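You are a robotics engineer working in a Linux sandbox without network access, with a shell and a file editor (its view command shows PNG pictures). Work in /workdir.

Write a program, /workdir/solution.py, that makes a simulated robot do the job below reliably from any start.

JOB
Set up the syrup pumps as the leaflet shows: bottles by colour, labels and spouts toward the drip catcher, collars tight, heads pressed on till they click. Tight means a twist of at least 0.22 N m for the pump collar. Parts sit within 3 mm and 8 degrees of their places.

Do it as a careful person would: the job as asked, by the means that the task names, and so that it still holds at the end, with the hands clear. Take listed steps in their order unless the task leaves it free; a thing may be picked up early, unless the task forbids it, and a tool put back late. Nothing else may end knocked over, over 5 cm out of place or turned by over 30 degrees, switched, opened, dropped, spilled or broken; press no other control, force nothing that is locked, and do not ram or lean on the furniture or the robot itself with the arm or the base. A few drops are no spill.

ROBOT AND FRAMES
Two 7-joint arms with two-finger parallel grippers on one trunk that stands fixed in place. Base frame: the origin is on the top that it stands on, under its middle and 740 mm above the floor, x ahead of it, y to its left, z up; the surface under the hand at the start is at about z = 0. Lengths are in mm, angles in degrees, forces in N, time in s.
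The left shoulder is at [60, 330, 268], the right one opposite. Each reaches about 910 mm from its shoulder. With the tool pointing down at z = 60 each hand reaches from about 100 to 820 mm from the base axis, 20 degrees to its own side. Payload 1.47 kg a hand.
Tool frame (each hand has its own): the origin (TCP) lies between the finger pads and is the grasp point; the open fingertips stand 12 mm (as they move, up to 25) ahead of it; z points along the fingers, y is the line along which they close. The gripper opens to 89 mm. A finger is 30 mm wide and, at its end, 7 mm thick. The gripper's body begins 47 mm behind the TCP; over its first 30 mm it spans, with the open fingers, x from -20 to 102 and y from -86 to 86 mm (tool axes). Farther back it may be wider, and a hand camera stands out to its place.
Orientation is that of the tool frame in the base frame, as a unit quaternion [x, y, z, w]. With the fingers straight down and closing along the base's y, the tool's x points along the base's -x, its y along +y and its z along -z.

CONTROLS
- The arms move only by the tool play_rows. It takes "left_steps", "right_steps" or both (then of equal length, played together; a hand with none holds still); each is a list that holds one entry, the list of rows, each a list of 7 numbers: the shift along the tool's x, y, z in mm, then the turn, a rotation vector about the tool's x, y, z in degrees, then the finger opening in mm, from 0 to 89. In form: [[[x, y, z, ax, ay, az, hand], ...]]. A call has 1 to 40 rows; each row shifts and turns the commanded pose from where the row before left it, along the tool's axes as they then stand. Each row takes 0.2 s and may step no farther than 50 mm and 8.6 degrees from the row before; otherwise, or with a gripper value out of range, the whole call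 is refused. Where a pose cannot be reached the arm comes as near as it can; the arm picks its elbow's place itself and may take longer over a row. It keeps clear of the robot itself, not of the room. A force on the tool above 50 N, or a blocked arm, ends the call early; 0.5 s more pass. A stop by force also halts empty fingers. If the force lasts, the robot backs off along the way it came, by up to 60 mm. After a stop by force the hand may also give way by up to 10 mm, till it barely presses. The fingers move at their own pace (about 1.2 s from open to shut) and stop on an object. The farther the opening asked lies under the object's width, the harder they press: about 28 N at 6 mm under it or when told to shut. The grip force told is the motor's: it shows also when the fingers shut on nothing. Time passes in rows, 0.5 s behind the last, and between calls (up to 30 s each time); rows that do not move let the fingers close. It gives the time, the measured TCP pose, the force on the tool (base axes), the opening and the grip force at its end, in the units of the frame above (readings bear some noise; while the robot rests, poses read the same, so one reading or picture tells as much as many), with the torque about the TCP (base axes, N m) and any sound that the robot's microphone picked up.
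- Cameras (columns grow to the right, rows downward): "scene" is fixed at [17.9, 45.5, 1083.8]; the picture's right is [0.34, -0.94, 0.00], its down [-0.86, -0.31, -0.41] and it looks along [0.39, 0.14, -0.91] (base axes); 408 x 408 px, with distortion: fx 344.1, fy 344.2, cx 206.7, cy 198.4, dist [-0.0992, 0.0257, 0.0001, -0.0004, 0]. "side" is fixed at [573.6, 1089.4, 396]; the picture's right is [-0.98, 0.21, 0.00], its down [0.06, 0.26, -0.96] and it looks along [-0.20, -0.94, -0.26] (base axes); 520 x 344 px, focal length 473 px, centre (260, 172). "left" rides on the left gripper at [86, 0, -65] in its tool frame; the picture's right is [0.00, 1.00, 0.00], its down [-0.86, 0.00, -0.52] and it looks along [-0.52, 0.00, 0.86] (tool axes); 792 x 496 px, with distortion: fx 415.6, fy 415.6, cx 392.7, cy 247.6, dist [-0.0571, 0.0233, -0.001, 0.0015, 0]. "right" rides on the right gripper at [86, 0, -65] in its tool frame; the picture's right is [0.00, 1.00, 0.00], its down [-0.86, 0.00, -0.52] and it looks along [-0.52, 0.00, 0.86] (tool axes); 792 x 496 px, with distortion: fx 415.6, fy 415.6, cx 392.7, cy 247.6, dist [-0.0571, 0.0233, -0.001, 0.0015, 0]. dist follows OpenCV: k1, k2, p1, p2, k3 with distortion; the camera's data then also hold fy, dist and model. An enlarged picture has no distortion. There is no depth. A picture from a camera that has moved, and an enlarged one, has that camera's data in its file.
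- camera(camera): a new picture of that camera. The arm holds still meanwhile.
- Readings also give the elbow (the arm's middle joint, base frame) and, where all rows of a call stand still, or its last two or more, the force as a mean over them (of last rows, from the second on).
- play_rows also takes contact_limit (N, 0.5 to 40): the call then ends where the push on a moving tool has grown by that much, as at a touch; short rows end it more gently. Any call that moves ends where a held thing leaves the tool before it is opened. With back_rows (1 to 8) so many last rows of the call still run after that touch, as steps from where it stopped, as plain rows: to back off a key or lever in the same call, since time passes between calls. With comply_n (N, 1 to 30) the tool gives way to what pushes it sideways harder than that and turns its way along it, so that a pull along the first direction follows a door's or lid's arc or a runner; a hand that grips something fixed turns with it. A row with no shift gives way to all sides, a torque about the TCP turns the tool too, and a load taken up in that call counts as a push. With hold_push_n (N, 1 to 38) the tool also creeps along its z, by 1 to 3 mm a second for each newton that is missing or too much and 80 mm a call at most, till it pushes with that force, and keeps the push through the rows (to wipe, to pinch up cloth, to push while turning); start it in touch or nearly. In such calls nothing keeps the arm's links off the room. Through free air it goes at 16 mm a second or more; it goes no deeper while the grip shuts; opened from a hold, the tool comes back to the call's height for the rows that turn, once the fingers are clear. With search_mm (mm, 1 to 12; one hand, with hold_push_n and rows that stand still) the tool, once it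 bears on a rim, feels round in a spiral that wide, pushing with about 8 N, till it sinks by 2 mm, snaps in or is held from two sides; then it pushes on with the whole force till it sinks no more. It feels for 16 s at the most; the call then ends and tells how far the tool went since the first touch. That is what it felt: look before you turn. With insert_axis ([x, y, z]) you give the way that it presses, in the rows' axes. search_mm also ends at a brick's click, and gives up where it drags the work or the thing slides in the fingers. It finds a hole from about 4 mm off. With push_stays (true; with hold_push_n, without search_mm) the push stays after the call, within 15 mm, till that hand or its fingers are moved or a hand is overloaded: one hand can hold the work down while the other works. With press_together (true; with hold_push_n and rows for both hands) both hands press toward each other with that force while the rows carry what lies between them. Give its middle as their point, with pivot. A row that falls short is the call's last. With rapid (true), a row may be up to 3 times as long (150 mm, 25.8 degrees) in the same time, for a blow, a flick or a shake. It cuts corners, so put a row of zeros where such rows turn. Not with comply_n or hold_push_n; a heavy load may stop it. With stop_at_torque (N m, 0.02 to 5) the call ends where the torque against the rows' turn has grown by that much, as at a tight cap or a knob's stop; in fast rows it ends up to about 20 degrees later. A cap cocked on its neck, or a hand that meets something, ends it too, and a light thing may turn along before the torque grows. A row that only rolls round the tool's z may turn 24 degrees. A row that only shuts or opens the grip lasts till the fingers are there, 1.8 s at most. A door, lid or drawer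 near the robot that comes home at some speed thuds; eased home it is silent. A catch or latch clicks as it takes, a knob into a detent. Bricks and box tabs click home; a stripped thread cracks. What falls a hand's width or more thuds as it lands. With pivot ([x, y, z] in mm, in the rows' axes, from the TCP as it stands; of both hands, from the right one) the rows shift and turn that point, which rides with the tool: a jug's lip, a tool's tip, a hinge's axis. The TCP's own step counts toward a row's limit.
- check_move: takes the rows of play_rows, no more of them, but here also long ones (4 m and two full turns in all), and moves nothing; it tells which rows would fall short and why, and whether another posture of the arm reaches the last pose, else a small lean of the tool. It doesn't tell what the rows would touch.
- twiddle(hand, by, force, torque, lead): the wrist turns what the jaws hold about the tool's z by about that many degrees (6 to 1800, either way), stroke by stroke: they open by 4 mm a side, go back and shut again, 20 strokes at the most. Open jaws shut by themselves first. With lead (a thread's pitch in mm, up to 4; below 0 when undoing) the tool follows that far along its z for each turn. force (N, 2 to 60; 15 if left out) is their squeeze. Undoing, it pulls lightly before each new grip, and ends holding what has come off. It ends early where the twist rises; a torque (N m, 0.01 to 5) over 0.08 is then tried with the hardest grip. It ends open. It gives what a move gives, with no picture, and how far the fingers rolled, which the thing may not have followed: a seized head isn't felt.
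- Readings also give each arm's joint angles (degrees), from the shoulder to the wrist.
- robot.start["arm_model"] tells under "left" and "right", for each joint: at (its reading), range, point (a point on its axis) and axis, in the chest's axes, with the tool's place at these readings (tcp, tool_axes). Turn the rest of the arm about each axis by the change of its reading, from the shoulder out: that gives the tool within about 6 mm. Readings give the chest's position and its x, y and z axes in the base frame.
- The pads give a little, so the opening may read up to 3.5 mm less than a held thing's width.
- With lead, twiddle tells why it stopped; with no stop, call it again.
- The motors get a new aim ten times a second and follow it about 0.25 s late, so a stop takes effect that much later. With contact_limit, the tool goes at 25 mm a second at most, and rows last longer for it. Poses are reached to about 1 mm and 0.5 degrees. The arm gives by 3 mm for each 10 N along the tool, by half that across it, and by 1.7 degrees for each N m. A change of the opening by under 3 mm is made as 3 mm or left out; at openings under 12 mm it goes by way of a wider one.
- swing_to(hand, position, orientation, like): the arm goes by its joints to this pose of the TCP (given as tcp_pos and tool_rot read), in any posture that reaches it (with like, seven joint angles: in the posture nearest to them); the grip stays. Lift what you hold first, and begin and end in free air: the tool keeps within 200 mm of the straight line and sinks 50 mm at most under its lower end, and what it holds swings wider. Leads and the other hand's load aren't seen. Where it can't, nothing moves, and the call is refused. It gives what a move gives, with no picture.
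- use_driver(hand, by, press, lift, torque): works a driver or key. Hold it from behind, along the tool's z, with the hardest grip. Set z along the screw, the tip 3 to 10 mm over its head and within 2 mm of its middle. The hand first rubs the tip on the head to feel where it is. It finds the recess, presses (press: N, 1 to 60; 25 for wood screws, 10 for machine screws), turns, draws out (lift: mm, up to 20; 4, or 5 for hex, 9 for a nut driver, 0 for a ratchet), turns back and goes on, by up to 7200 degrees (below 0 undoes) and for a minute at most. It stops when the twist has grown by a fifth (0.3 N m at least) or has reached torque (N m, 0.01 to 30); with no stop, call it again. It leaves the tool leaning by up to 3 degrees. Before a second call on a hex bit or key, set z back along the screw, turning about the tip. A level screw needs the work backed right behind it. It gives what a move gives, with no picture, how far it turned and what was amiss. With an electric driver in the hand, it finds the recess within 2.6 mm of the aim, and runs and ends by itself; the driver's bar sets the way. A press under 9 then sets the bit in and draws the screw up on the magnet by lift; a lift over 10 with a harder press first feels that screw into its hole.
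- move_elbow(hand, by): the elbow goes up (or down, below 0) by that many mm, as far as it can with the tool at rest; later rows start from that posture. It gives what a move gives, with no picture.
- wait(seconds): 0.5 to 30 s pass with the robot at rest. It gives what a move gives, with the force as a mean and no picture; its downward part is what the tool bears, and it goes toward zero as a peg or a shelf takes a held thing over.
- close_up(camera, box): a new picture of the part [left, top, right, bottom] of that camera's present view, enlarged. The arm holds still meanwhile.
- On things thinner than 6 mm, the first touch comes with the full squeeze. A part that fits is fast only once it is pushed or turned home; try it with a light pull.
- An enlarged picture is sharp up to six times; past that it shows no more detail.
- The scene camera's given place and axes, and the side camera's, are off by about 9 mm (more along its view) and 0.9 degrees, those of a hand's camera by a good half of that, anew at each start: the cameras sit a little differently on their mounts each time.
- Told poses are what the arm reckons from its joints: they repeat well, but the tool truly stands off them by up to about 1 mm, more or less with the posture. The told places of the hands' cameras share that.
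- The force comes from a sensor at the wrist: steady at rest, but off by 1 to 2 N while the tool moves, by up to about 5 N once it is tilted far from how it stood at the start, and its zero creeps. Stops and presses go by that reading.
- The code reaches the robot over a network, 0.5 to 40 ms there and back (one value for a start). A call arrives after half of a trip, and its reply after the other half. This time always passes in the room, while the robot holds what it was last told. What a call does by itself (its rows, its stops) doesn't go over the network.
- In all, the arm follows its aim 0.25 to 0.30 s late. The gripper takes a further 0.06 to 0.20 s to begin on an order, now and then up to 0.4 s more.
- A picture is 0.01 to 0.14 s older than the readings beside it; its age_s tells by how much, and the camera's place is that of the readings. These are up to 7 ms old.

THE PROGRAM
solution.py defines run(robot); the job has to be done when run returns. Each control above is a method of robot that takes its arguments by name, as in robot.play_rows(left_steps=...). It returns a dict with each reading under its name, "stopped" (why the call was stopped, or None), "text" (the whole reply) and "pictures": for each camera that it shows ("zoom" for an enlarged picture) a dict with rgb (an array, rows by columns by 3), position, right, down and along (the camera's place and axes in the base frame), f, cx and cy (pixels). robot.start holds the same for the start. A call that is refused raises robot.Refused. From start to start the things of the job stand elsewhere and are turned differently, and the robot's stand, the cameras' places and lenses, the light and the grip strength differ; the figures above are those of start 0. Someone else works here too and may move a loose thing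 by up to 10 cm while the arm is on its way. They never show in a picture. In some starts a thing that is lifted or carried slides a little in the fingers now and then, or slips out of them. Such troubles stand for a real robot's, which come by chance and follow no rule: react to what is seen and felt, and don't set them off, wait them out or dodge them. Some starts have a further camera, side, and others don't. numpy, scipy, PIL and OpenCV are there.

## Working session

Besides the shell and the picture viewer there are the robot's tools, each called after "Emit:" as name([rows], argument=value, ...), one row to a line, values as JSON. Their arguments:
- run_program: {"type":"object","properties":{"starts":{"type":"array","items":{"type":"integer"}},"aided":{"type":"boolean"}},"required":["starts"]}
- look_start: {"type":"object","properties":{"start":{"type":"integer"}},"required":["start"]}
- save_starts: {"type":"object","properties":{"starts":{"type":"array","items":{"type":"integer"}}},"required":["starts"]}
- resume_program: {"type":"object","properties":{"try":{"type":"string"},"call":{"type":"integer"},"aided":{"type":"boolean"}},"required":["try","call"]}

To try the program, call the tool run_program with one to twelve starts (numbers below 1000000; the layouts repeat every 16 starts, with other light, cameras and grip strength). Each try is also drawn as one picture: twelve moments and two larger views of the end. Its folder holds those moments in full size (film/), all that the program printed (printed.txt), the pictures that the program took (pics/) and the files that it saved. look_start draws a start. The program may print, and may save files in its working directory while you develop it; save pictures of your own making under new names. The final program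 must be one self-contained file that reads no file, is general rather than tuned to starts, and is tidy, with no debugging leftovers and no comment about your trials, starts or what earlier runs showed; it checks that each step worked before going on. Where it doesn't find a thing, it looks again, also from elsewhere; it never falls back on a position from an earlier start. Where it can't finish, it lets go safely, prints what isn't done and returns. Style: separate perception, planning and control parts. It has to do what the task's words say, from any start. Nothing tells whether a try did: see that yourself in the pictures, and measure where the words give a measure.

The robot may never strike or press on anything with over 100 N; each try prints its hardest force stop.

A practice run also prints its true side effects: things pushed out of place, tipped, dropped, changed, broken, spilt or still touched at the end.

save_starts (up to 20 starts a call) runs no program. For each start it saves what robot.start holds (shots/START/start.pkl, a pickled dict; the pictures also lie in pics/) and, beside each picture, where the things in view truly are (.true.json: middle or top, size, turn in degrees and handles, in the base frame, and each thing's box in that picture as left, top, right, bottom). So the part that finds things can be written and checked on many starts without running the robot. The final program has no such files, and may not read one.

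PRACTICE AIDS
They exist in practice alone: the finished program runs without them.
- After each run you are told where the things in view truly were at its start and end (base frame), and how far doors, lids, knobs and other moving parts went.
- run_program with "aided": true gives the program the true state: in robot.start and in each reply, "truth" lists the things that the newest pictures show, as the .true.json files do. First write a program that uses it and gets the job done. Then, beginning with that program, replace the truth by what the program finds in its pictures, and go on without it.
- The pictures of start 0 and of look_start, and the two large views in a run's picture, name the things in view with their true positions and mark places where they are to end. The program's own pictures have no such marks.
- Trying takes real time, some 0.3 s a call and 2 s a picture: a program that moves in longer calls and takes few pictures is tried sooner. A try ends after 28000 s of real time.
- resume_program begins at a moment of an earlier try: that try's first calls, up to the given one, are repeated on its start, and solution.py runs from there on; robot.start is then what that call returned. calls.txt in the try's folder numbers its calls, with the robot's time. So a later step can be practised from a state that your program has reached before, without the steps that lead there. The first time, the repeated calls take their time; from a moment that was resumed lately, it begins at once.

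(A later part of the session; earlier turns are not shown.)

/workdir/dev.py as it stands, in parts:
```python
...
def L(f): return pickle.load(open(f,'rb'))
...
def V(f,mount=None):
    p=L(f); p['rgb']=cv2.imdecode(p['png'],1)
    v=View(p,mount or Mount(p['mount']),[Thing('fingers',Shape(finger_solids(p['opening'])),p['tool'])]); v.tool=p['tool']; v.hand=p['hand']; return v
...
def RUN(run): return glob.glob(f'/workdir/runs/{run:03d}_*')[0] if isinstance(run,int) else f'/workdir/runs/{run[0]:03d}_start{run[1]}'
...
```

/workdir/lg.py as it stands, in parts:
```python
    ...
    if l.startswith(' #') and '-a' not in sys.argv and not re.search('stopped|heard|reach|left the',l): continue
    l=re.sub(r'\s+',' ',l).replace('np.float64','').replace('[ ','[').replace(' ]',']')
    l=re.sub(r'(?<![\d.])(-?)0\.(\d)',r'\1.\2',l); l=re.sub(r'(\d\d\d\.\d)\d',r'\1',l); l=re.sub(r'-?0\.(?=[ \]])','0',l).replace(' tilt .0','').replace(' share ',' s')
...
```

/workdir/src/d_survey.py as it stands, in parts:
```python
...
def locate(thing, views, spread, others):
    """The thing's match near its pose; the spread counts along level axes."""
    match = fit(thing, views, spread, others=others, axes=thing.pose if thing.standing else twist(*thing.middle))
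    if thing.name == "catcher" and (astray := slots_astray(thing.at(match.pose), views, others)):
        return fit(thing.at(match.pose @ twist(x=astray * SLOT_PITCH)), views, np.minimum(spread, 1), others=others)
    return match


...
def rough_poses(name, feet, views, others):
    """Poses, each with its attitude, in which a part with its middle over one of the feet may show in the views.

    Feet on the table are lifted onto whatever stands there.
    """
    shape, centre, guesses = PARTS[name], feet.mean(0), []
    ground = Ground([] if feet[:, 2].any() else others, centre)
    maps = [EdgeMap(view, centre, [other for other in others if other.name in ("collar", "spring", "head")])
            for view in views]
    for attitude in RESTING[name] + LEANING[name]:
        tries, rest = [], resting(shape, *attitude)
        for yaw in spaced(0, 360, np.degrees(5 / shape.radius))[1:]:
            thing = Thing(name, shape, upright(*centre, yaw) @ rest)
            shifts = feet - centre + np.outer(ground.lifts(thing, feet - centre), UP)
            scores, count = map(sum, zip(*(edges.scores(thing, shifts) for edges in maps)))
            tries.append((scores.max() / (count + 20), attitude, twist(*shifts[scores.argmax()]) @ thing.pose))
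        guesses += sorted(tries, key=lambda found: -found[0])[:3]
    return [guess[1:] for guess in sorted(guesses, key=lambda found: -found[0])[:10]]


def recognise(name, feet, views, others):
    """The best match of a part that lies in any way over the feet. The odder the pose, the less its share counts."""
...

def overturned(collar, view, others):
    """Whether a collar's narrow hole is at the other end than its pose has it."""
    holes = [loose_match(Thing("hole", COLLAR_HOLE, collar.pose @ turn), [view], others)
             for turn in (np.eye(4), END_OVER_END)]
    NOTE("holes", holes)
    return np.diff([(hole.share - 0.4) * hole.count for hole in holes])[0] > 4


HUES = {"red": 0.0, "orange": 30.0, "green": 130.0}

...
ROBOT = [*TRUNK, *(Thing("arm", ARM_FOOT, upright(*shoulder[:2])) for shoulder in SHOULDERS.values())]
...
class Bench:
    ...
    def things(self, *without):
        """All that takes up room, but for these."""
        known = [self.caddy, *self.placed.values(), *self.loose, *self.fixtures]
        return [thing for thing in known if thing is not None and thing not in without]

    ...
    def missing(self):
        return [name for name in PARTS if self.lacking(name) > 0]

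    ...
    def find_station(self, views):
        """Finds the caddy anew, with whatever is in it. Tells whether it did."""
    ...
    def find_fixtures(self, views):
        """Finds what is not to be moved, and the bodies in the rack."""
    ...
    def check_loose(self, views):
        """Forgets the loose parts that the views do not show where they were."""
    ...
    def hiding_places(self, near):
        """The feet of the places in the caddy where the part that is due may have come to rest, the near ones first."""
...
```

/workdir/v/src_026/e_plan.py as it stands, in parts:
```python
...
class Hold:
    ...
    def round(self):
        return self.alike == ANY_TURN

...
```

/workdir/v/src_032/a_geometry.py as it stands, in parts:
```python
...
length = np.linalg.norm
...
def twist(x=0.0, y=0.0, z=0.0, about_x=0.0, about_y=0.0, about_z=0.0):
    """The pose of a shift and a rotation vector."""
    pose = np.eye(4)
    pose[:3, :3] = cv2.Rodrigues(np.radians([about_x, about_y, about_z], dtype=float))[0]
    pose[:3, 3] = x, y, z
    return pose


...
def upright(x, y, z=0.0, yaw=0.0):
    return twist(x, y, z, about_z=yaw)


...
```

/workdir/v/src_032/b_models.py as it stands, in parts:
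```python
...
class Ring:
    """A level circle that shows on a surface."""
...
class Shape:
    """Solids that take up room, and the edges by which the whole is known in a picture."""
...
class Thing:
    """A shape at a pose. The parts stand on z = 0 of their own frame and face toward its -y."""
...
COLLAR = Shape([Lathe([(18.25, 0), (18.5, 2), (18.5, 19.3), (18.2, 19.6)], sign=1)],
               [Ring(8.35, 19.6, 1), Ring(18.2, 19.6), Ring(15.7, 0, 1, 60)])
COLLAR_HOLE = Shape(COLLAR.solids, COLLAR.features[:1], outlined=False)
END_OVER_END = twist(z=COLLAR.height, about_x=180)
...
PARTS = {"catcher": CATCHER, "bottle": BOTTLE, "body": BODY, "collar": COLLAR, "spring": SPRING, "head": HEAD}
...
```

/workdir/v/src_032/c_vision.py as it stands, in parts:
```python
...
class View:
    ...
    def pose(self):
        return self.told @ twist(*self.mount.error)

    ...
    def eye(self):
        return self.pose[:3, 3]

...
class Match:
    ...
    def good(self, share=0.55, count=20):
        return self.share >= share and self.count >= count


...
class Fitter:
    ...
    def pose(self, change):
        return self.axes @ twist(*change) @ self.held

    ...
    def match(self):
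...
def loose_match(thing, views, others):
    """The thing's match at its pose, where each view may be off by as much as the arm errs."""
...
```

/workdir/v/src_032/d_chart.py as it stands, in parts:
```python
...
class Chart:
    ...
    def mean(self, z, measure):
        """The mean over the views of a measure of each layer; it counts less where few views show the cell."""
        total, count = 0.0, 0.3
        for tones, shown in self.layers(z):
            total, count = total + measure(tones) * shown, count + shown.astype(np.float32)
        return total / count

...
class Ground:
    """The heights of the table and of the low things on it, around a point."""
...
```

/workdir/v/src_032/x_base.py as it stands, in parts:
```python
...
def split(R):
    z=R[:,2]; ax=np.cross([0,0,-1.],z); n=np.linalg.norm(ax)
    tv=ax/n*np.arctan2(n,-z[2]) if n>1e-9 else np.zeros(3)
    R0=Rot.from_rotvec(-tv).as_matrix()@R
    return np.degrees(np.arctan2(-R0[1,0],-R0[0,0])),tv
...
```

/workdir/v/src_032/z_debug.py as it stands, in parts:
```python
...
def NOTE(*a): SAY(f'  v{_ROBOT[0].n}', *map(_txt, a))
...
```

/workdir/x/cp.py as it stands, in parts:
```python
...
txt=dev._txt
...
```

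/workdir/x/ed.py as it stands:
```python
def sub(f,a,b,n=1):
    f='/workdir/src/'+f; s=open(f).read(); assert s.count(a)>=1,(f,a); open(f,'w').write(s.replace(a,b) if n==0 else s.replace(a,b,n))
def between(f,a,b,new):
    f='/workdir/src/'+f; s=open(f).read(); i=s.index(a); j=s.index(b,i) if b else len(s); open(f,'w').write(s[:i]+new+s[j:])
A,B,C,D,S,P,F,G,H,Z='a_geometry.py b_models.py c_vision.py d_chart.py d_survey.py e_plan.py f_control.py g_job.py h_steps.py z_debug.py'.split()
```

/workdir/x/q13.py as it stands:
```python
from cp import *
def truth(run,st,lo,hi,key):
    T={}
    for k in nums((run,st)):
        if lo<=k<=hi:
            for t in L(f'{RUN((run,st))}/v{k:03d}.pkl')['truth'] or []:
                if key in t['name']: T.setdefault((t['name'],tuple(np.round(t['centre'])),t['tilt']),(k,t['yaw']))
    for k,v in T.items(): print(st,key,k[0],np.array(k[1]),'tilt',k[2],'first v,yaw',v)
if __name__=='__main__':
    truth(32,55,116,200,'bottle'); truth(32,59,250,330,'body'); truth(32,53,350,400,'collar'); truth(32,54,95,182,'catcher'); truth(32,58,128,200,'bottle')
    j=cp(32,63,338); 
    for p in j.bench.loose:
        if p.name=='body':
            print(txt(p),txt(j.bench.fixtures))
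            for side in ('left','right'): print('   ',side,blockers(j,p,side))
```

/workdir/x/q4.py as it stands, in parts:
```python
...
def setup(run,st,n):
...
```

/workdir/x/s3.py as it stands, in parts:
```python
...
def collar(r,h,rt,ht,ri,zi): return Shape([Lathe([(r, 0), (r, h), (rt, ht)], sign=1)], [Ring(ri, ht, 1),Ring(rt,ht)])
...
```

View /workdir/v/c1.png

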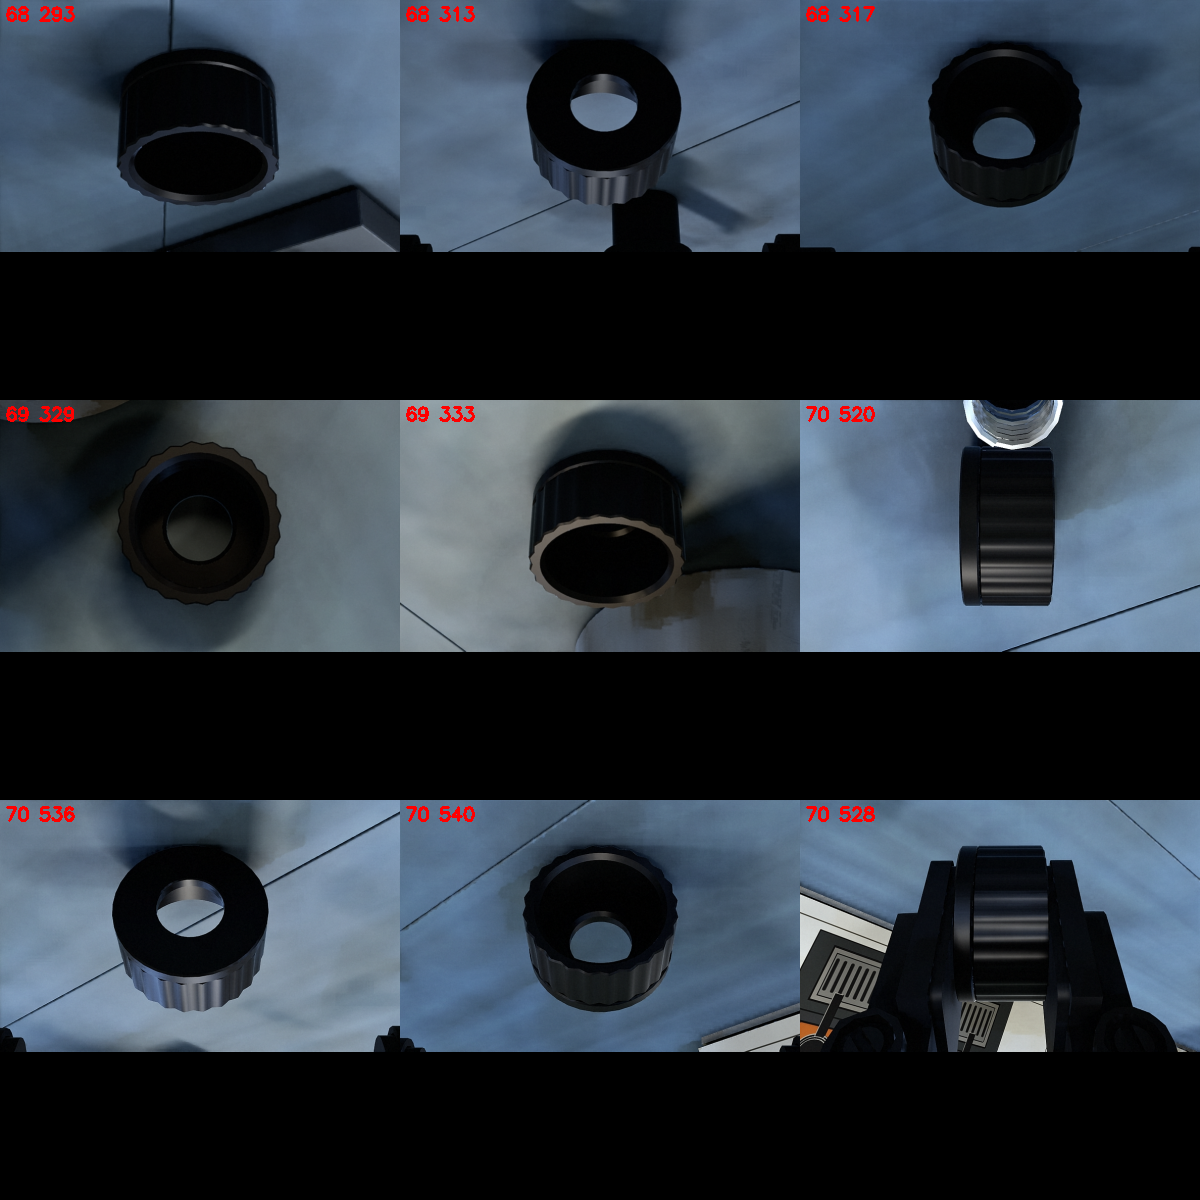

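```bash
cd /workdir; for s in 64 65; do echo "=== $s"; awk '/DROPPED/{f=1} f' runs/033_start$s/log.txt | grep -E "SETBACK|DROPPED|plan |not possible|holes|examined|END|in hand|sight|stock" | cut -c1-200 | head -24; done;  for s in 71; do echo "=== $s"; awk '/DROPPED spring/{f=1} f' runs/033_start$s/log.txt | grep -E "SETBACK|DROPPED|plan |not possible|holes|examined|END|in hand|sight|stock" | cut -c1-200 | head -16; done
```

```text
=== 64
  v295 DROPPED collar 15 [329.92 189.3  190.85]
  v295 SETBACK injected drop
  v353 examined [374.15 243.27 139.  ] False 3 ((collar [[364.13 256.83 145.17] yaw 164.57 tilt 90.0 share 0.26 n 329]))
  v362 examined [358.54 214.76   0.  ] False 3 ((collar [[343.19 181.44  18.5 ] yaw 150.80 tilt 90.0 share 0.49 n 223]))
  v371 examined [283.98 255.58   0.  ] False 3 ((collar [[257.81 228.35  18.5 ] yaw 166.30 tilt 90.0 share 0.41 n 218]))
  v380 examined [209.43 296.4   -0.  ] False 3 ((collar [[180.55 261.82  14.04] yaw -27.48 tilt 89.4 share 0.42 n 140]))
  v389 examined [742.43 357.41   0.  ] False 3 ((collar [[727.7  369.31  22.74] yaw 138.72 tilt 111.5 share 0.25 n 459]))
  v398 examined [821.02 357.09   0.  ] False 3 ((collar [[815.06 389.25  18.5 ] yaw 129.21 tilt 90.0 share 0.04 n 452]))
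  v407 examined [666.62 357.71   0.  ] False 3 ((collar [[620.06 349.97  23.38] yaw 113.85 tilt 99.4 share 0.19 n 341]))
  v416 examined [587.08 447.49   0.  ] False 3 ((collar [[603.42 425.98  18.5 ] yaw -69.55 tilt 90.0 share 0.21 n 412]))
  v425 examined [331.13 260.94   0.  ] False 3 ((collar [[328.79 239.51  46.78] yaw -115.54 tilt 83.5 share 0.28 n 330]))
  v434 examined [371.21 163.43   0.  ] False 3 ((collar [[359.58 164.    22.68] yaw 156.58 tilt 95.8 share 0.38 n 335]))
  v473 stock (<head [ 222. -108.    0.] 136> <head [ 203. -269.    0.] 176> <head [309.  17.   0.] -122> <spring [382.  72.   0.] -0> <spring [472. 154.   0.] 0> <spring [204. 125.   0.] -0> <collar [
  v473 SETBACK no collar is to be seen within reach
  v531 examined [373.97 243.23 139.  ] False 3 ((collar [[363.82 255.69 144.77] yaw 164.54 tilt 90.0 share 0.25 n 327]))
  v540 examined [209.25 296.35  -0.  ] False 3 ((collar [[180.66 261.93  14.82] yaw -28.43 tilt 89.5 share 0.42 n 142]))
  v549 examined [283.81 255.54   0.  ] False 3 ((collar [[257.22 228.9   17.71] yaw 149.86 tilt 86.2 share 0.41 n 215]))
  v558 examined [358.37 214.72   0.  ] False 3 ((collar [[340.5  177.86  16.37] yaw 150.11 tilt 87.9 share 0.51 n 190]))
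  v567 examined [803.77 373.61   0.  ] False 3 ((collar [[761.02 366.07  17.77] yaw 105.24 tilt 66.5 share 0.24 n 325]))
  v573 examined [861.84 325.37   0.  ] False 2 ((collar [[894.46 316.44  18.5 ] yaw -43.88 tilt 90.0 share 0.04 n 302]))
  v582 examined [758.02 411.62   0.  ] False 3 ((collar [[751.6  428.7   28.79] yaw -148.71 tilt 90.0 share 0.19 n 136]))
  v591 examined [586.75 447.74   0.  ] False 3 ((collar [[606.84 427.71  24.5 ] yaw -69.10 tilt 90.0 share 0.23 n 413]))
  v600 examined [663.77 340.5    0.  ] False 3 ((collar [[652.75 343.05  17.55] yaw 98.87 tilt 78.5 share 0.24 n 324]))
  v609 examined [713.13 339.61   0.  ] False 3 ((collar [[665.23 345.4   25.43] yaw 89.22 tilt 123.8 share 0.23 n 426]))
=== 65
  v314 DROPPED collar 17 [475.76 115.63 217.88]
  v314 SETBACK injected drop
  v372 examined [511.21 122.37 139.  ] False 3 ((collar [[521.81 124.79 144.48] yaw 146.74 tilt 90.0 share 0.29 n 350]))
  v381 examined [380.26  13.97 139.  ] False 3 ((collar [[374.32  14.81 145.48] yaw 153.36 tilt 180.0 share 0.28 n 365]))
  v390 examined [490.49 147.41  -0.  ] False 3 ((collar [[481.07 186.8   16.44] yaw -122.31 tilt 69.9 share 0.41 n 198]))
  v399 examined [425.01  93.21   0.  ] False 3 ((collar [[406.78 131.9   18.5 ] yaw 40.80 tilt 90.0 share 0.36 n 200]))
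  v408 examined [359.53  39.01   0.  ] False 3 ((collar [[401.35  62.39  18.5 ] yaw -60.93 tilt 90.0 share 0.35 n 139]))
  v417 examined [565.89 442.28   0.  ] False 3 ((collar [[570.05 398.53  27.18] yaw 140.04 tilt 76.9 share 0.26 n 350]))
  v426 examined [659.07 352.25   0.  ] False 3 ((collar [[676.47 355.15  11.74] yaw 142.13 tilt 62.6 share 0.29 n 470]))
  v435 examined [709.17 389.74   0.  ] False 3 ((collar [[676.61 410.63  28.03] yaw 139.26 tilt 115.0 share 0.34 n 350]))
  v444 examined [611.07 316.33   0.  ] False 3 ((collar [[582.19 286.43  32.84] yaw -34.93 tilt 82.2 share 0.20 n 440]))
  v453 examined [412.04  43.19   0.  ] False 3 ((collar [[396.48  56.4   49.32] yaw 132.95 tilt 90.0 share 0.44 n 300]))
  v462 examined [348.62 -83.77   0.  ] False 3 ((collar [[384.23 -59.97  42.89] yaw -51.09 tilt 90.0 share 0.25 n 396]))
  v471 examined [481.22  92.78   0.  ] False 3 ((collar [[522.28  97.61  51.68] yaw -51.74 tilt 91.1 share 0.42 n 193]))
  v519 examined [511.34 122.37 139.  ] False 3 ((collar [[516.04 118.76 142.41] yaw -17.81 tilt 90.0 share 0.32 n 393]))
  v528 examined [380.34  14.03 139.  ] False 3 ((collar [[376.38  19.22 163.16] yaw -51.42 tilt 90.0 share 0.25 n 421]))
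  v537 examined [490.63 147.42  -0.  ] False 3 ((collar [[481.5  187.01  16.56] yaw -121.21 tilt 70.6 share 0.40 n 199]))
  v546 examined [425.13  93.25   0.  ] False 3 ((collar [[395.16 122.47  18.5 ] yaw -143.42 tilt 90.0 share 0.33 n 184]))
  v555 examined [359.62  39.07   0.  ] False 3 ((collar [[391.32  80.2   18.5 ] yaw 121.30 tilt 90.0 share 0.38 n 121]))
  v564 examined [565.89 442.28   0.  ] False 3 ((collar [[552.42 409.48  25.03] yaw 122.93 tilt 103.2 share 0.27 n 335]))
  v573 examined [659.07 352.25   0.  ] False 3 ((collar [[663.18 397.42  25.33] yaw 135.41 tilt 114.0 share 0.32 n 420]))
  v582 examined [709.17 389.74   0.  ] False 3 ((collar [[676.48 410.02  28.37] yaw 139.54 tilt 115.0 share 0.35 n 348]))
  v591 examined [611.07 316.33   0.  ] False 3 ((collar [[622.43 292.98  18.02] yaw 113.86 tilt 60.5 share 0.21 n 460]))
  v600 examined [412.05  43.32   0.  ] False 3 ((collar [[394.26  57.24  44.34] yaw 141.37 tilt 81.7 share 0.50 n 349]))
=== 71
  v463 DROPPED spring 11 [247.84 159.35 233.95]
  v463 SETBACK injected drop
  v521 examined [223.21  67.25   0.  ] True 3 ((spring [[230.4   36.61  10.3 ] yaw 96.07 tilt 90.0 share 0.32 n 207]) (head [[224.41  49.86   0.  ] yaw -171.85 tilt 0.0 share 0.81 n 450]))
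  v521 examined [223.21  67.25   0.  ] False 3 ((spring [[235.33 100.79  10.3 ] yaw -39.62 tilt 90.0 share 0.15 n 198]))
  v530 examined [366.65 110.74 158.6 ] False 3 ((spring [[376.64 128.28 164.06] yaw -115.76 tilt 90.0 share 0.37 n 170]))
  v539 examined [338.34 126.71  -0.  ] False 3 ((spring [[322.09  80.89  11.01] yaw 60.42 tilt 89.3 share 0.56 n 45]))
  v548 examined [380.1  200.75  -0.  ] False 3 ((spring [[317.88 223.57  10.3 ] yaw 151.16 tilt 90.0 share 0.57 n 28]))
  v557 examined [421.85 274.78   0.  ] False 3 ((spring [[0. 0. 0.] yaw 0.00 tilt 0.0 share 0.00 n 0]))
  v566 examined [761.26 284.06   0.  ] False 3 ((spring [[762.05 332.39  17.05] yaw 130.73 tilt 90.0 share 0.21 n 207]))
  v575 examined [808.19 308.08   0.  ] False 3 ((spring [[790.83 340.22  18.44] yaw 41.12 tilt 90.0 share 0.42 n 186]))
  v584 examined [706.69 256.14   0.  ] False 3 ((spring [[715.41 263.92  19.21] yaw -50.81 tilt 90.0 share 0.27 n 121]))
  v593 examined [596.65 215.91   0.  ] False 3 ((spring [[601.3  224.25  10.3 ] yaw -50.02 tilt 90.0 share 0.24 n 201]))
  v602 examined [626.76 344.58   0.  ] False 3 ((spring [[651.48 295.1   20.84] yaw 147.28 tilt 84.1 share 0.20 n 207]))
  v611 examined [389.07 145.42   0.  ] False 3 ((spring [[361.71 170.51  32.78] yaw 56.72 tilt 0.0 share 0.39 n 163]))
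  v660 examined [366.42 110.74 158.6 ] False 3 ((spring [[364.98  97.48 171.63] yaw -116.59 tilt 90.0 share 0.37 n 195]))
  v669 examined [338.13 126.73  -0.  ] False 3 ((spring [[322.32  80.54  10.3 ] yaw 60.63 tilt 90.0 share 0.51 n 43]))
```

```bash
cd /workdir; for s in 66 67; do echo "=== $s"; awk '/step \(\(put in \(head/{f=1} f' runs/033_start$s/log.txt | grep -E "SETBACK|DROPPED|plan |not possible|examined|END|in hand|sight head|pressed|fastened" | cut -c1-230 | head -42; done
```

```text
=== 66
  v433 plan <head [267. -84.   0.] -112> left t-120 l0 [ 0.  0. 29.] 1 5.95
  v436 sight head [[266.78 -83.51   0.  ] yaw -111.71 tilt 0.0 share 0.89 n 148] [-0.42 -0.74  0.   -0.   -0.    0.06]
  v440 SETBACK the fingers did not close on the head
  v499 examined [ 250.1  -158.81    0.  ] True 3 ((head [[ 254.9  -162.81    0.  ] yaw -100.54 tilt 0.0 share 0.82 n 432]))
  v504 plan <head [ 255. -163.    0.] -101> left t-120 l0 [ 0.  0. 29.] 1 6.44
  v507 sight head [[ 254.65 -163.26    0.  ] yaw -100.35 tilt 0.0 share 0.89 n 148] [ 0.49 -0.16  0.   -0.   -0.    0.19]
  v512 in hand head [[ 254.51 -163.05   40.38] yaw -100.35 tilt 0.1 share 0.86 n 119] [-0.29  0.03 -0.35  0.02  0.11  0.  ] (((236.00 -159.00 54.00) -100.00 0 (40.00 68.00)))
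  v514 DROPPED head 14 [299.26  90.88 122.6 ]
  v514 SETBACK injected drop
  v576 examined [303.02 -23.76   0.  ] True 3 ((head [[292.7   -6.27  11.87] yaw 9.29 tilt 78.7 share 0.67 n 485]))
  v577 plan <head [293.  -6.  12.] 9 tilt 79 ax -38> left t-174 l75 [-21.  -2.   6.] pick s18 r210 rel s7 r212 [386.  80.  12.] None 43.01
  v580 sight head [[292.52  -6.8   11.87] yaw 9.49 tilt 78.7 share 0.88 n 160] [-0.07 -0.53  0.19 -0.19  0.04  0.04]
  v585 in hand head [[291.66  -7.89  52.59] yaw 12.03 tilt 79.4 share 0.79 n 148] [-0.11  0.25 -0.1   0.15 -0.61 -0.04] (((291.00 -31.00 51.00) 14.00 80 (25.00 76.00)))
  v588 in hand head [[386.33  79.58  45.07] yaw -48.08 tilt 78.9 share 0.77 n 148] [-0.01 -0.03 -0.12  0.06 -0.34  0.02] (((399.00 61.00 51.00) -49.00 79 (26.00 77.00)))
  v593 plan <head [386.  80.  12.] -47 tilt 79 ax 0> left t-168 l75 [-21.  -4.   6.] pick s4 r216 rel s75 r344 [246. 223. 170.] 1 23.78
  v596 sight head [[385.51  74.16  11.87] yaw -45.30 tilt 78.7 share 0.43 n 161] [ 1.17 -5.74 -0.26 -1.95 -0.41  0.4 ]
  v596 SETBACK the head is not where it was
  v654 examined [402.56  68.61   0.  ] True 3 ((head [[385.39  75.53  11.87] yaw 43.09 tilt 78.7 share 0.77 n 492]))
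  v655 plan <head [385.  76.  12.] 43 tilt 79 ax -4> left t-174 l75 [-21.  -2.   6.] pick s18 r225 rel s7 r229 [311. -20.  12.] None 42.94
  v658 sight head [[385.62  75.18  11.87] yaw 42.75 tilt 78.7 share 0.87 n 160] [-0.02 -0.34  0.25  0.33 -0.07 -0.07]
  v663 in hand head [[385.93  73.81  52.98] yaw 43.57 tilt 79.1 share 0.76 n 149] [ 0.02  0.09 -0.02 -0.14 -0.29  0.13] (((398.00 54.00 51.00) 43.00 79 (26.00 76.00)))
  v666 in hand head [[310.33 -20.52  44.31] yaw -48.18 tilt 78.7 share 0.76 n 148] [-0.   -0.02  0.   -0.03 -0.13  0.05] (((323.00 -39.00 51.00) -49.00 79 (25.00 76.00)))
  v672 END ((put in (head 1)) (put in (head 0))) 3
=== 67
  v468 plan <head [208. -57.   0.] -170> left t-90 l0 [ 0.  0. 29.] 1 2.24
  v471 sight head [[207.77 -57.8    0.  ] yaw -169.53 tilt 0.0 share 0.94 n 140] [-0.01  0.54  0.   -0.    0.    0.13]
  v476 in hand head [[208.5  -57.89  40.2 ] yaw -169.19 tilt 0.3 share 0.82 n 135] [-0.88  0.07 -0.37  0.   -0.07 -0.31] (((204.00 -38.00 54.00) -169.00 0 (39.00 68.00)))
  v479 in hand head [[457.89 152.32 202.45] yaw -155.73 tilt 0.3 share 0.79 n 135] [ 0.07 -0.07 -0.04 -0.01 -0.16 -0.09] (((449.00 171.00 216.00) -156.00 0 (202.00 230.00)))
  v484 pressed [-1.19  4.39 -0.38  0.41  0.66 -0.22] [-2.5  1.2 12.8]
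  v487 sight head [[457.12 151.44 175.21] yaw -155.42 tilt 0.0 share 0.92 n 145] [ 0.9  -0.04 -0.79  0.    0.    0.11]
  v490 sight head [[457.22 151.89 174.69] yaw -155.89 tilt 0.0 share 0.86 n 148] [ 0.08  0.3   1.69  0.    0.   -0.47]
  v490 fastened (((448.00 170.00 188.00) -156.00 1 (174.00 203.00)))
  v500 sight head [[458.14 151.23 170.11] yaw -155.64 tilt 0.0 share 0.83 n 146] [-0.5   1.28 -2.89 -0.   -0.    0.25]
  v500 fastened (((449.00 169.00 184.00) -156.00 0 (170.00 198.00)))
  v501 plan <head [292.  26.   0.] -150> left t-60 l0 [-0.  0. 29.] 0 2.56
  v504 sight head [[292.75  24.95   0.  ] yaw -150.50 tilt 0.0 share 0.94 n 145] [-0.04  1.    0.   -0.   -0.   -0.12]
  v509 in hand head [[291.64  24.38  40.35] yaw -150.51 tilt 0.3 share 0.82 n 124] [-1.8   0.02 -0.38 -0.03 -0.19  0.  ] (((281.00 42.00 54.00) -151.00 0 (40.00 68.00)))
  v512 in hand head [[536.18 186.42 201.92] yaw -155.79 tilt 0.3 share 0.78 n 124] [ 0.07 -0.04 -0.02 -0.04  0.18  0.1 ] (((527.00 205.00 215.00) -156.00 0 (201.00 230.00)))
  v517 pressed [-0.5   1.66 -0.42  0.08  0.35 -0.06] [-2.   0.8 13. ]
  v520 sight head [[535.2  184.95 175.48] yaw -156.00 tilt 0.0 share 0.89 n 150] [ 1.42 -0.01 -0.52 -0.    0.   -0.21]
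  v523 sight head [[535.82 185.21 175.25] yaw -155.73 tilt 0.0 share 0.86 n 147] [-0.28  1.78  2.25 -0.    0.    0.27]
  v523 fastened (((526.00 204.00 189.00) -156.00 1 (175.00 204.00)))
  v534 sight head [[535.78 185.4  170.22] yaw -156.23 tilt 0.0 share 0.79 n 149] [-0.32  1.58 -2.78  0.    0.   -0.5 ]
  v534 fastened (((527.00 204.00 184.00) -156.00 0 (169.00 198.00)))
  v535 plan <head [ 168. -174.    0.] 20> left t90 l12 [ 0.  4. 29.] 2 11.64
  v538 sight head [[ 168.4  -174.74    0.  ] yaw 20.49 tilt 0.0 share 0.92 n 122] [-0.01 -0.3   0.    0.    0.    0.01]
  v543 in hand head [[ 165.53 -166.63   39.07] yaw 20.17 tilt 0.3 share 0.80 n 138] [-1.03  0.08 -0.01  0.02 -0.11  0.39] (((172.00 -186.00 53.00) 20.00 0 (39.00 67.00)))
  v545 DROPPED head 16 [330.21  -8.19 144.62]
  v545 SETBACK injected drop
  v603 examined [260.54 -36.55   0.  ] True 3 ((head [[266.77 -27.36  27.5 ] yaw 134.79 tilt 180.0 share 0.60 n 447]))
  v604 plan <head [267. -27.  27.] 135 tilt 180 ax -150> left t180 l150 [-13.   0.  -7.] pick s30 r191 rel s71 r149 [ 180. -111.   12.] None 32.58
  v607 sight head [[266.99 -28.09  27.5 ] yaw 135.57 tilt 180.0 share 0.74 n 157] [-0.67 -0.36  0.    0.    0.   -0.77]
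  v612 in hand head [[266.96 -29.12  68.19] yaw 135.49 tilt 179.6 share 0.70 n 148] [-1.    0.1  -0.04  0.04 -0.15 -0.05] (((252.00 -42.00 54.00) 135.00 180 (40.00 68.00)))
  v615 in hand head [[ 180.49 -110.31   45.06] yaw -74.24 tilt 79.3 share 0.78 n 148] [ 0.14 -0.03 -0.14 -0.01 -0.33 -0.01] (((160.00 -124.00 45.00) -71.00 79 (25.00 66.00)))
  v623 plan <head [ 180. -111.   12.] -75 tilt 79 ax -90> left t177 l75 [-17.   1.   6.] pick s4 r165 rel s75 r289 [380. 118. 170.] 2 9.97
  v626 sight head [[ 179.73 -107.66   11.87] yaw -74.14 tilt 78.7 share 0.63 n 161] [-0.63 -0.26 -3.06 -0.86  0.05  0.17]
  v631 in hand head [[ 178.97 -107.53   52.3 ] yaw -72.67 tilt 79.2 share 0.53 n 152] [-0.53 -0.13  0.19 -0.02 -0.35 -0.06] (((159.00 -121.00 50.00) -41.00 79 (25.00 76.00)))
  v636 in hand head [[368.08  -1.96 214.54] yaw 38.90 tilt 0.1 share 0.62 n 151] [-0.03 -0.    0.11  0.02 -0.07 -0.13] (((449.00 169.00 184.00) -156.00 0 (170.00 198.00)))
  v640 pressed [-0.17 -0.57 -0.23 -0.35 -0.61  0.06] [-0.1  0.9 12.2]
  v643 sight head [[379.91 117.03 176.09] yaw 39.07 tilt 0.0 share 0.66 n 161] [ 0.21 -0.61  0.09 -0.   -0.   -0.1 ]
  v646 sight head [[379.95 116.76 176.  ] yaw 39.07 tilt 0.0 share 0.74 n 140] [-0.4  -0.81  0.    0.   -0.    0.  ]
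  v652 sight head [[379.53 117.31 176.11] yaw 140.26 tilt 0.0 share 0.90 n 142] [-0.07  0.39  3.11  0.   -0.    6.19]
  v652 fastened (((392.00 133.00 190.00) 140.00 0 (176.00 204.00)))
  v655 sight head [[379.14 117.59 176.11] yaw 140.26 tilt 0.0 share 0.95 n 150] [ 0.44  0.42  0.   -0.   -0.    0.  ]
  v661 sight head [[379.39 117.03 177.06] yaw -155.76 tilt 0.0 share 0.88 n 147] [ 0.58  0.41  4.06 -0.   -0.    0.06]
  v661 fastened (((371.00 136.00 191.00) -156.00 0 (176.00 205.00)))
```

```bash
cd /workdir/x; cat q4.py; cat q9.py | head -40; grep -n "examined\|checkpoint\|novelties" ../runs/033_start71/log.txt | sed -n '/v5[0-9][0-9]/p' | cut -c1-120 | head -12; OMP_NUM_THREADS=1 python3 - <<'EOF'
from cp import *
from q13 import truth
truth(33,64,300,470,'collar'); truth(33,71,470,620,'spring')
ims=[]
for st,ns in ((64,(356,359,362,365,368,371)),(71,(533,536,539,542,545,548))):
    for n in ns:
        v=V(f'{RUN((33,st))}/v{n:03d}.pkl'); im=(255*(v.rgb/255)**.6).astype(np.uint8); im=cv2.resize(im,None,fx=520/im.shape[1],fy=520/im.shape[1],interpolation=cv2.INTER_AREA)
        c=np.zeros((330,520,3),np.uint8); c[:min(330,im.shape[0]),:im.shape[1]]=im[:330]; cv2.putText(c,f'{st} {n}',(5,20),0,.6,(255,0,0),2); ims.append(c)
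cv2.imwrite('/workdir/v/c1.png',np.vstack([np.hstack(ims[i:i+3]) for i in (0,3,6,9)])[...,::-1])
EOF
```

```text
"novelty on run 31: q4.py start:n ..."
from cp import *
import re
def setup(run,st,n):
    "state just before the drop at call n, and the views of the survey after it"
    fs=sorted(int(f.split('state')[-1][:-4]) for f in glob.glob(RUN((run,st))+'/state*.pkl'))
    j=cp(run,st,max(f for f in fs if f<=n)); j0=cp(run,st,fs[0]); m=j.hand.mount; b=j.bench
    b.first_views=[v for v in views_of(run,st,0,fs[0],m) if v.dist.any()]; b.first_things=j0.bench.things()
    later=views_of(run,st,n,n+110,m); whole=[]
    for v in later:
        if v.dist.any() and len(whole)<17 and (not whole or v.n-whole[-1].n<12): whole.append(v)
    T={}
    for v in whole:
        for t in L(f'{RUN((run,st))}/v{v.n:03d}.pkl')['truth']: T[t['name'],tuple(np.round(np.array(t['centre'])/5))]=t
    return j,whole,[v for v in later if v.n>whole[-1].n and not v.dist.any()],list(T.values())
def drops(run,st):
    log=open(RUN((run,st))+'/log.txt').read()
    return [int(n) for n in re.findall(r'v(\d+) SETBACK (?:injected|the left arm was stopped \(stopped|the fingers did not)',log)]
if __name__=='__main__':
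  dev.NOTE=lambda *a:None
  for a in sys.argv[1:]:
    st,*ns=map(int,a.split(':'))
    for n in ns or drops(31,st):
        j,whole,close,T=setup(31,st,n); b=j.bench; t0=time.time()
        b.find_station(whole); b.check_loose(whole); b.find_fixtures(whole)
        odd=[t for t in T if any(k in t['name'] for k in b.missing()) and not any(p.name in t['name'] and length(p.middle[:2]-t['centre'][:2])<12 for p in b.things())]
        t1=time.time(); N=b.novelties(whole)
        print(st,n,len(whole),[(t['name'][5:],np.array(t['centre']).astype(int).tolist(),t['tilt']) for t in odd],'|',[(f.mean(0)[:2].round().astype(int).tolist(),round(float(c),2)) for f,c in N],round(time.time()-t1),flush=True)
"recognise on run 31: q9.py start[:n] ..."
from q4 import *
dev.NOTE=lambda *a:None
for a in sys.argv[1:]:
    st,*ns=map(int,a.split(':'))
    for n in ns or drops(31,st):
        j,whole,close,T=setup(31,st,n); b=j.bench; b.doubted=[]
        b.find_station(whole); b.check_loose(whole); b.find_fixtures(whole)
        odd=[t for t in T if any(k in t['name'] for k in b.missing()) and not any(p.name in t['name'] and length(p.middle[:2]-t['centre'][:2])<12 for p in b.things())]
        N=b.novelties(whole); print(st,n,b.missing(),[(t['name'][5:],np.array(t['centre']).astype(int).tolist(),t['tilt']) for t in odd],flush=True)
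        for feet,c in N[:2]:
            if c<.38 or not b.missing(): continue
            t0=time.time(); p=b.free_point(feet.mean(0))
            cv=[v for v in close if v.holds(v.project(p[None]),60)[0]][:3]
            views=cv if len(cv)>1 else cv+best_views(whole,Thing('spot',SPRING,twist(*p-SPRING.middle)),b.things(),3)
            M={name:recognise(name,feet,views,b.things()+ROBOT) for name in b.missing()}
            print('   ',feet.mean(0)[:2].round(),round(c,2),len(cv),[(k,Thing(k,PARTS[k],m.pose).middle.round().tolist(),round(tilt_of(m.pose)),round(m.share,2),m.count) for k,m in M.items()],round(time.time()-t0),flush=True)
514:  v512 novelties (([223.21  67.25   0.  ] 0.55) ([761.26 284.06   0.  ] 0.37) ([808.19 308.08   0.  ] 0.37) ([706.69
518:  v521 examined [223.21  67.25   0.  ] True 3 ((spring [[230.4   36.61  10.3 ] yaw 96.07 tilt 90.0 share 0.32 n 207]
519:  v521 examined [223.21  67.25   0.  ] False 3 ((spring [[235.33 100.79  10.3 ] yaw -39.62 tilt 90.0 share 0.15 n 19
524:  v530 examined [366.65 110.74 158.6 ] False 3 ((spring [[376.64 128.28 164.06] yaw -115.76 tilt 90.0 share 0.37 n 1
528:  v539 examined [338.34 126.71  -0.  ] False 3 ((spring [[322.09  80.89  11.01] yaw 60.42 tilt 89.3 share 0.56 n 45]
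532:  v548 examined [380.1  200.75  -0.  ] False 3 ((spring [[317.88 223.57  10.3 ] yaw 151.16 tilt 90.0 share 0.57 n 28
536:  v557 examined [421.85 274.78   0.  ] False 3 ((spring [[0. 0. 0.] yaw 0.00 tilt 0.0 share 0.00 n 0]))
540:  v566 examined [761.26 284.06   0.  ] False 3 ((spring [[762.05 332.39  17.05] yaw 130.73 tilt 90.0 share 0.21 n 20
544:  v575 examined [808.19 308.08   0.  ] False 3 ((spring [[790.83 340.22  18.44] yaw 41.12 tilt 90.0 share 0.42 n 186
548:  v584 examined [706.69 256.14   0.  ] False 3 ((spring [[715.41 263.92  19.21] yaw -50.81 tilt 90.0 share 0.27 n 12
552:  v593 examined [596.65 215.91   0.  ] False 3 ((spring [[601.3  224.25  10.3 ] yaw -50.02 tilt 90.0 share 0.24 n 20
64 collar pump collar [300. 200.  35.] tilt 180 first v,yaw (302, -66.0)
64 collar pump collar [223. 325. 135.] tilt 0 first v,yaw (302, 147.0)
64 collar pump collar [298. 284. 135.] tilt 0 first v,yaw (302, 98.0)
71 spring pump spring [408. 184. 157.] tilt 0 first v,yaw (470, -42.0)
71 spring pump spring [450. 259. 157.] tilt 0 first v,yaw (470, -101.0)
71 spring pump spring [346. 205.  37.] tilt 0 first v,yaw (470, 124.0)
```

View /workdir/v/c1.png

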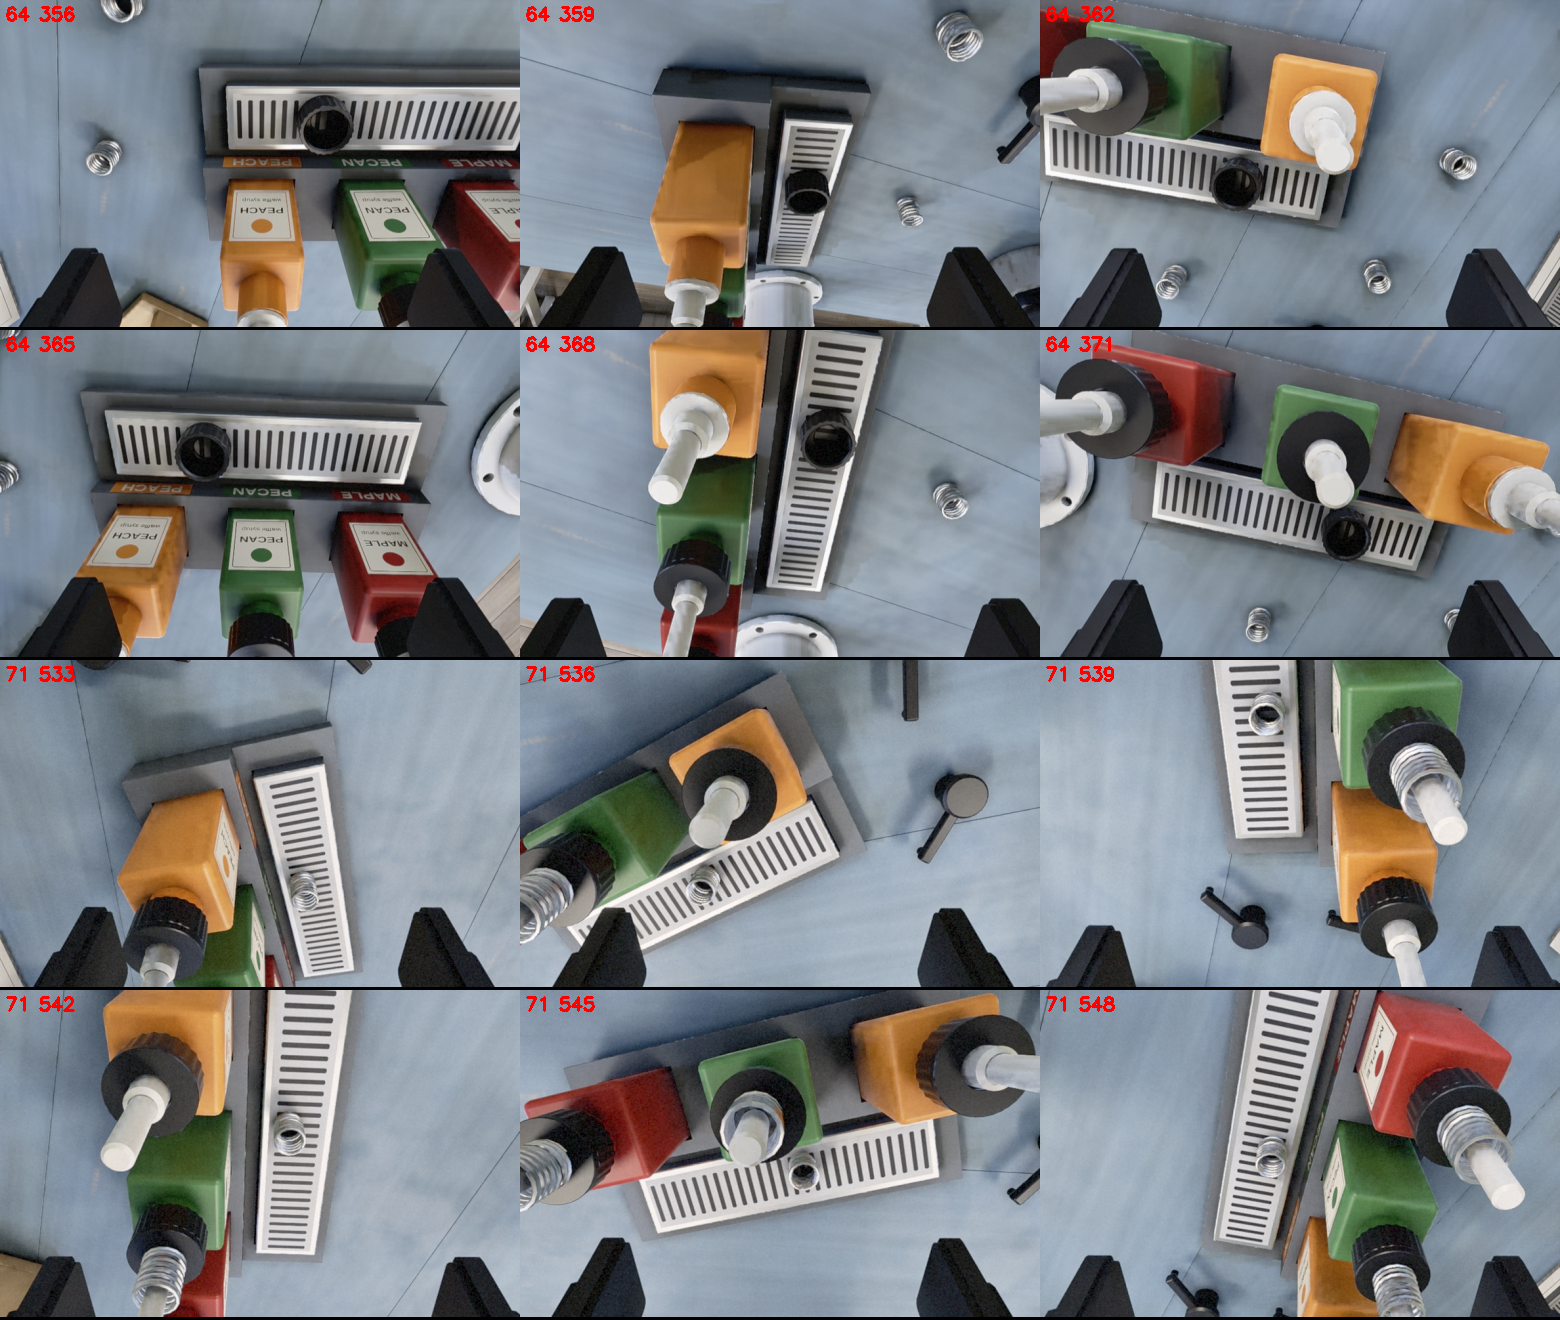

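```bash
cd /workdir/x; cat > e41.py <<'EOF'
from ed import *
sub(S,'Ground([] if feet[:, 2].any() else others, centre)','Ground([] if centre[2] > 1 else others, centre)')
sub(B,'[Ring(8.35, 19.6, 1), Ring(18.2, 19.6), Ring(15.7, 0, 1, 60)])\nCOLLAR_HOLE = Shape(COLLAR.solids, COLLAR.features[:1], outlined=False)',
 '[Ring(18.2, 19.6), Ring(8.35, 19.6), Ring(15.7, 0, 1, 60)])\nCOLLAR_HOLES = Shape(COLLAR.solids, COLLAR.features[1:], outlined=False)')
between(S,'def overturned','HUES =','''def overturned(collar, view, others):
    """Whether the view shows that a collar's narrow and wide holes are the other way round than its pose has them."""
    own, other = (loose_match(Thing("holes", COLLAR_HOLES, collar.pose @ turn), [view], others)
                  for turn in (np.eye(4), END_OVER_END))
    NOTE("holes", own, other)
    return other.good(max(own.share + 0.3, 0.55))


''')
EOF
python3 e41.py; cat > q14.py <<'EOF'
from q4 import *
dev.NOTE=lambda *a:None
for st,n,groups in ((64,295,((356,359,362),(365,368,371))),(71,463,((533,536,539),(542,545,548)))):
    j,whole,close,T=setup(33,st,n); b=j.bench; b.doubted=[]
    b.find_station(whole); b.check_loose(whole); b.find_fixtures(whole)
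    name=b.missing()[0]
    for g in groups:
        views=[v for v in close if v.n in g]
        mid=np.mean([v.eye+v.pose[:3,2]*v.eye[2]/-v.pose[2,2] for v in views],0)
        feet=min((f for f in b.hiding_places(np.eye(4)) if f[0,2]<1),key=lambda f:length(f.mean(0)-mid))
        t0=time.time(); m=recognise(name,feet,views,b.things()+ROBOT); print(st,name,feet.mean(0),txt(m),Thing(name,PARTS[name],m.pose).middle,time.time()-t0,flush=True)
EOF
OMP_NUM_THREADS=1 python3 q14.py
```

```text
64 collar [358.51 214.81   0.  ] [[301.57 200.57  44.94] yaw -166.30 tilt 180.0 share 0.68 n 450] [301.57 200.57  35.14] 19.444151878356934
64 collar [283.95 255.62   0.  ] [[301.54 200.24  44.63] yaw -46.28 tilt 180.0 share 0.67 n 449] [301.54 200.24  34.83] 19.97921919822693
71 spring [338.35 126.68  -0.  ] [[329.08 116.73  30.13] yaw 18.88 tilt 0.0 share 0.43 n 151] [329.08 116.73  42.58] 7.219347238540649
71 spring [380.09 200.72  -0.  ] [[346.64 206.19  24.94] yaw 75.80 tilt 0.0 share 0.73 n 207] [346.64 206.19  37.39] 6.274591684341431
```

```bash
cd /workdir/x; cat > q15.py <<'EOF'
"overturned on all collar approach pictures"
from cp import *
import re
dev.NOTE=lambda *a:None
rows=[]
for d in sorted(glob.glob('/workdir/runs/03[123]_start*')):
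    run,st=int(d.split('/')[-1][:3]),int(d.split('start')[-1])
    L_=open(d+'/log.txt').read().splitlines()
    for i,l in enumerate(L_):
        m=re.match(r'\s+v(\d+) plan <collar \[(.*?)\] (-?\d+)(?: tilt (\d+) ax (-?\d+))?>',l)
        if not m: continue
        s=next((x for x in L_[i+1:i+6] if 'sight collar' in x),None)
        if not s: continue
        n=int(s.split()[0][1:]); p=np.array(s.split('[[')[1].split(']')[0].split(),float); tilt=float(m[4] or 0); ax=float(m[5] or 0)
        pose=upright(*p,ax)@twist(about_y=tilt)
        v=V(f'{d}/v{n:03d}.pkl'); T=[t for t in L(f'{d}/v{n:03d}.pkl')['truth'] or [] if 'collar' in t['name'] and length(np.array(t['centre'][:2])-p[:2])<20]
        c=Thing('collar',COLLAR,pose); mm=locate(c,[v],(2,2,0,0,0,0 if tilt==0 else 4),[]); c.pose=mm.pose
        o=[loose_match(Thing("holes", COLLAR_HOLES, c.pose @ turn), [v], []) for turn in (np.eye(4), END_OVER_END)]
        rows.append((tilt,run,st,n,T[0]['tilt'] if T else None,round(mm.share,2),[(round(x.share,2),x.count) for x in o],overturned(c,v,[])))
up=[r for r in rows if r[0]==0 and r[4]==0]
print(len(up),'standing: own',np.percentile([r[6][0][0] for r in up],[0,5,50]),'other',np.percentile([r[6][1][0] for r in up],[50,95,100]),'flips',sum(r[7] for r in up),'whole',np.percentile([r[5] for r in up],[0,5,50]))
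for r in rows:
    if r not in up: print(r)
EOF
OMP_NUM_THREADS=1 python3 q15.py 2>&1 | sed 's/np.float64//g'
```

```text
58 standing: own [0.87 0.93 0.96] other [0.53 0.55 0.6 ] flips 0 whole [0.86 0.9  0.97]
(0.0, 31, 21, 356, 180, 0.62, [(0.56, 109), (0.88, 132)], True)
(0.0, 31, 21, 372, 180, 0.71, [(0.69, 110), (0.98, 133)], False)
(180.0, 31, 39, 501, None, 0.77, [(0.77, 133), (0.58, 110)], False)
(90.0, 31, 39, 530, 90, 0.94, [(0.94, 109), (0.54, 134)], False)
(180.0, 33, 68, 293, 180, 0.95, [(0.96, 134), (0.67, 110)], False)
(90.0, 33, 68, 313, 90, 0.88, [(0.89, 110), (0.46, 133)], False)
(90.0, 33, 68, 317, 90, 0.72, [(0.65, 110), (0.67, 133)], False)
(90.0, 33, 68, 321, 90, 0.88, [(0.89, 109), (0.5, 134)], False)
(180.0, 33, 69, 329, 180, 0.97, [(0.97, 117), (0.8, 94)], False)
(0.0, 33, 69, 333, 180, 0.62, [(0.57, 108), (0.9, 133)], True)
(180.0, 33, 69, 337, 180, 0.97, [(0.97, 117), (0.78, 94)], False)
(0.0, 33, 69, 341, 180, 0.62, [(0.58, 109), (0.89, 133)], True)
(90.0, 33, 70, 520, 90, 0.96, [(0.97, 93), (0.99, 93)], False)
(90.0, 33, 70, 536, 90, 0.97, [(0.98, 110), (0.59, 133)], False)
(90.0, 33, 70, 540, 90, 0.74, [(0.69, 109), (0.81, 134)], False)
(90.0, 33, 70, 544, 90, 0.96, [(0.98, 109), (0.57, 134)], False)
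```

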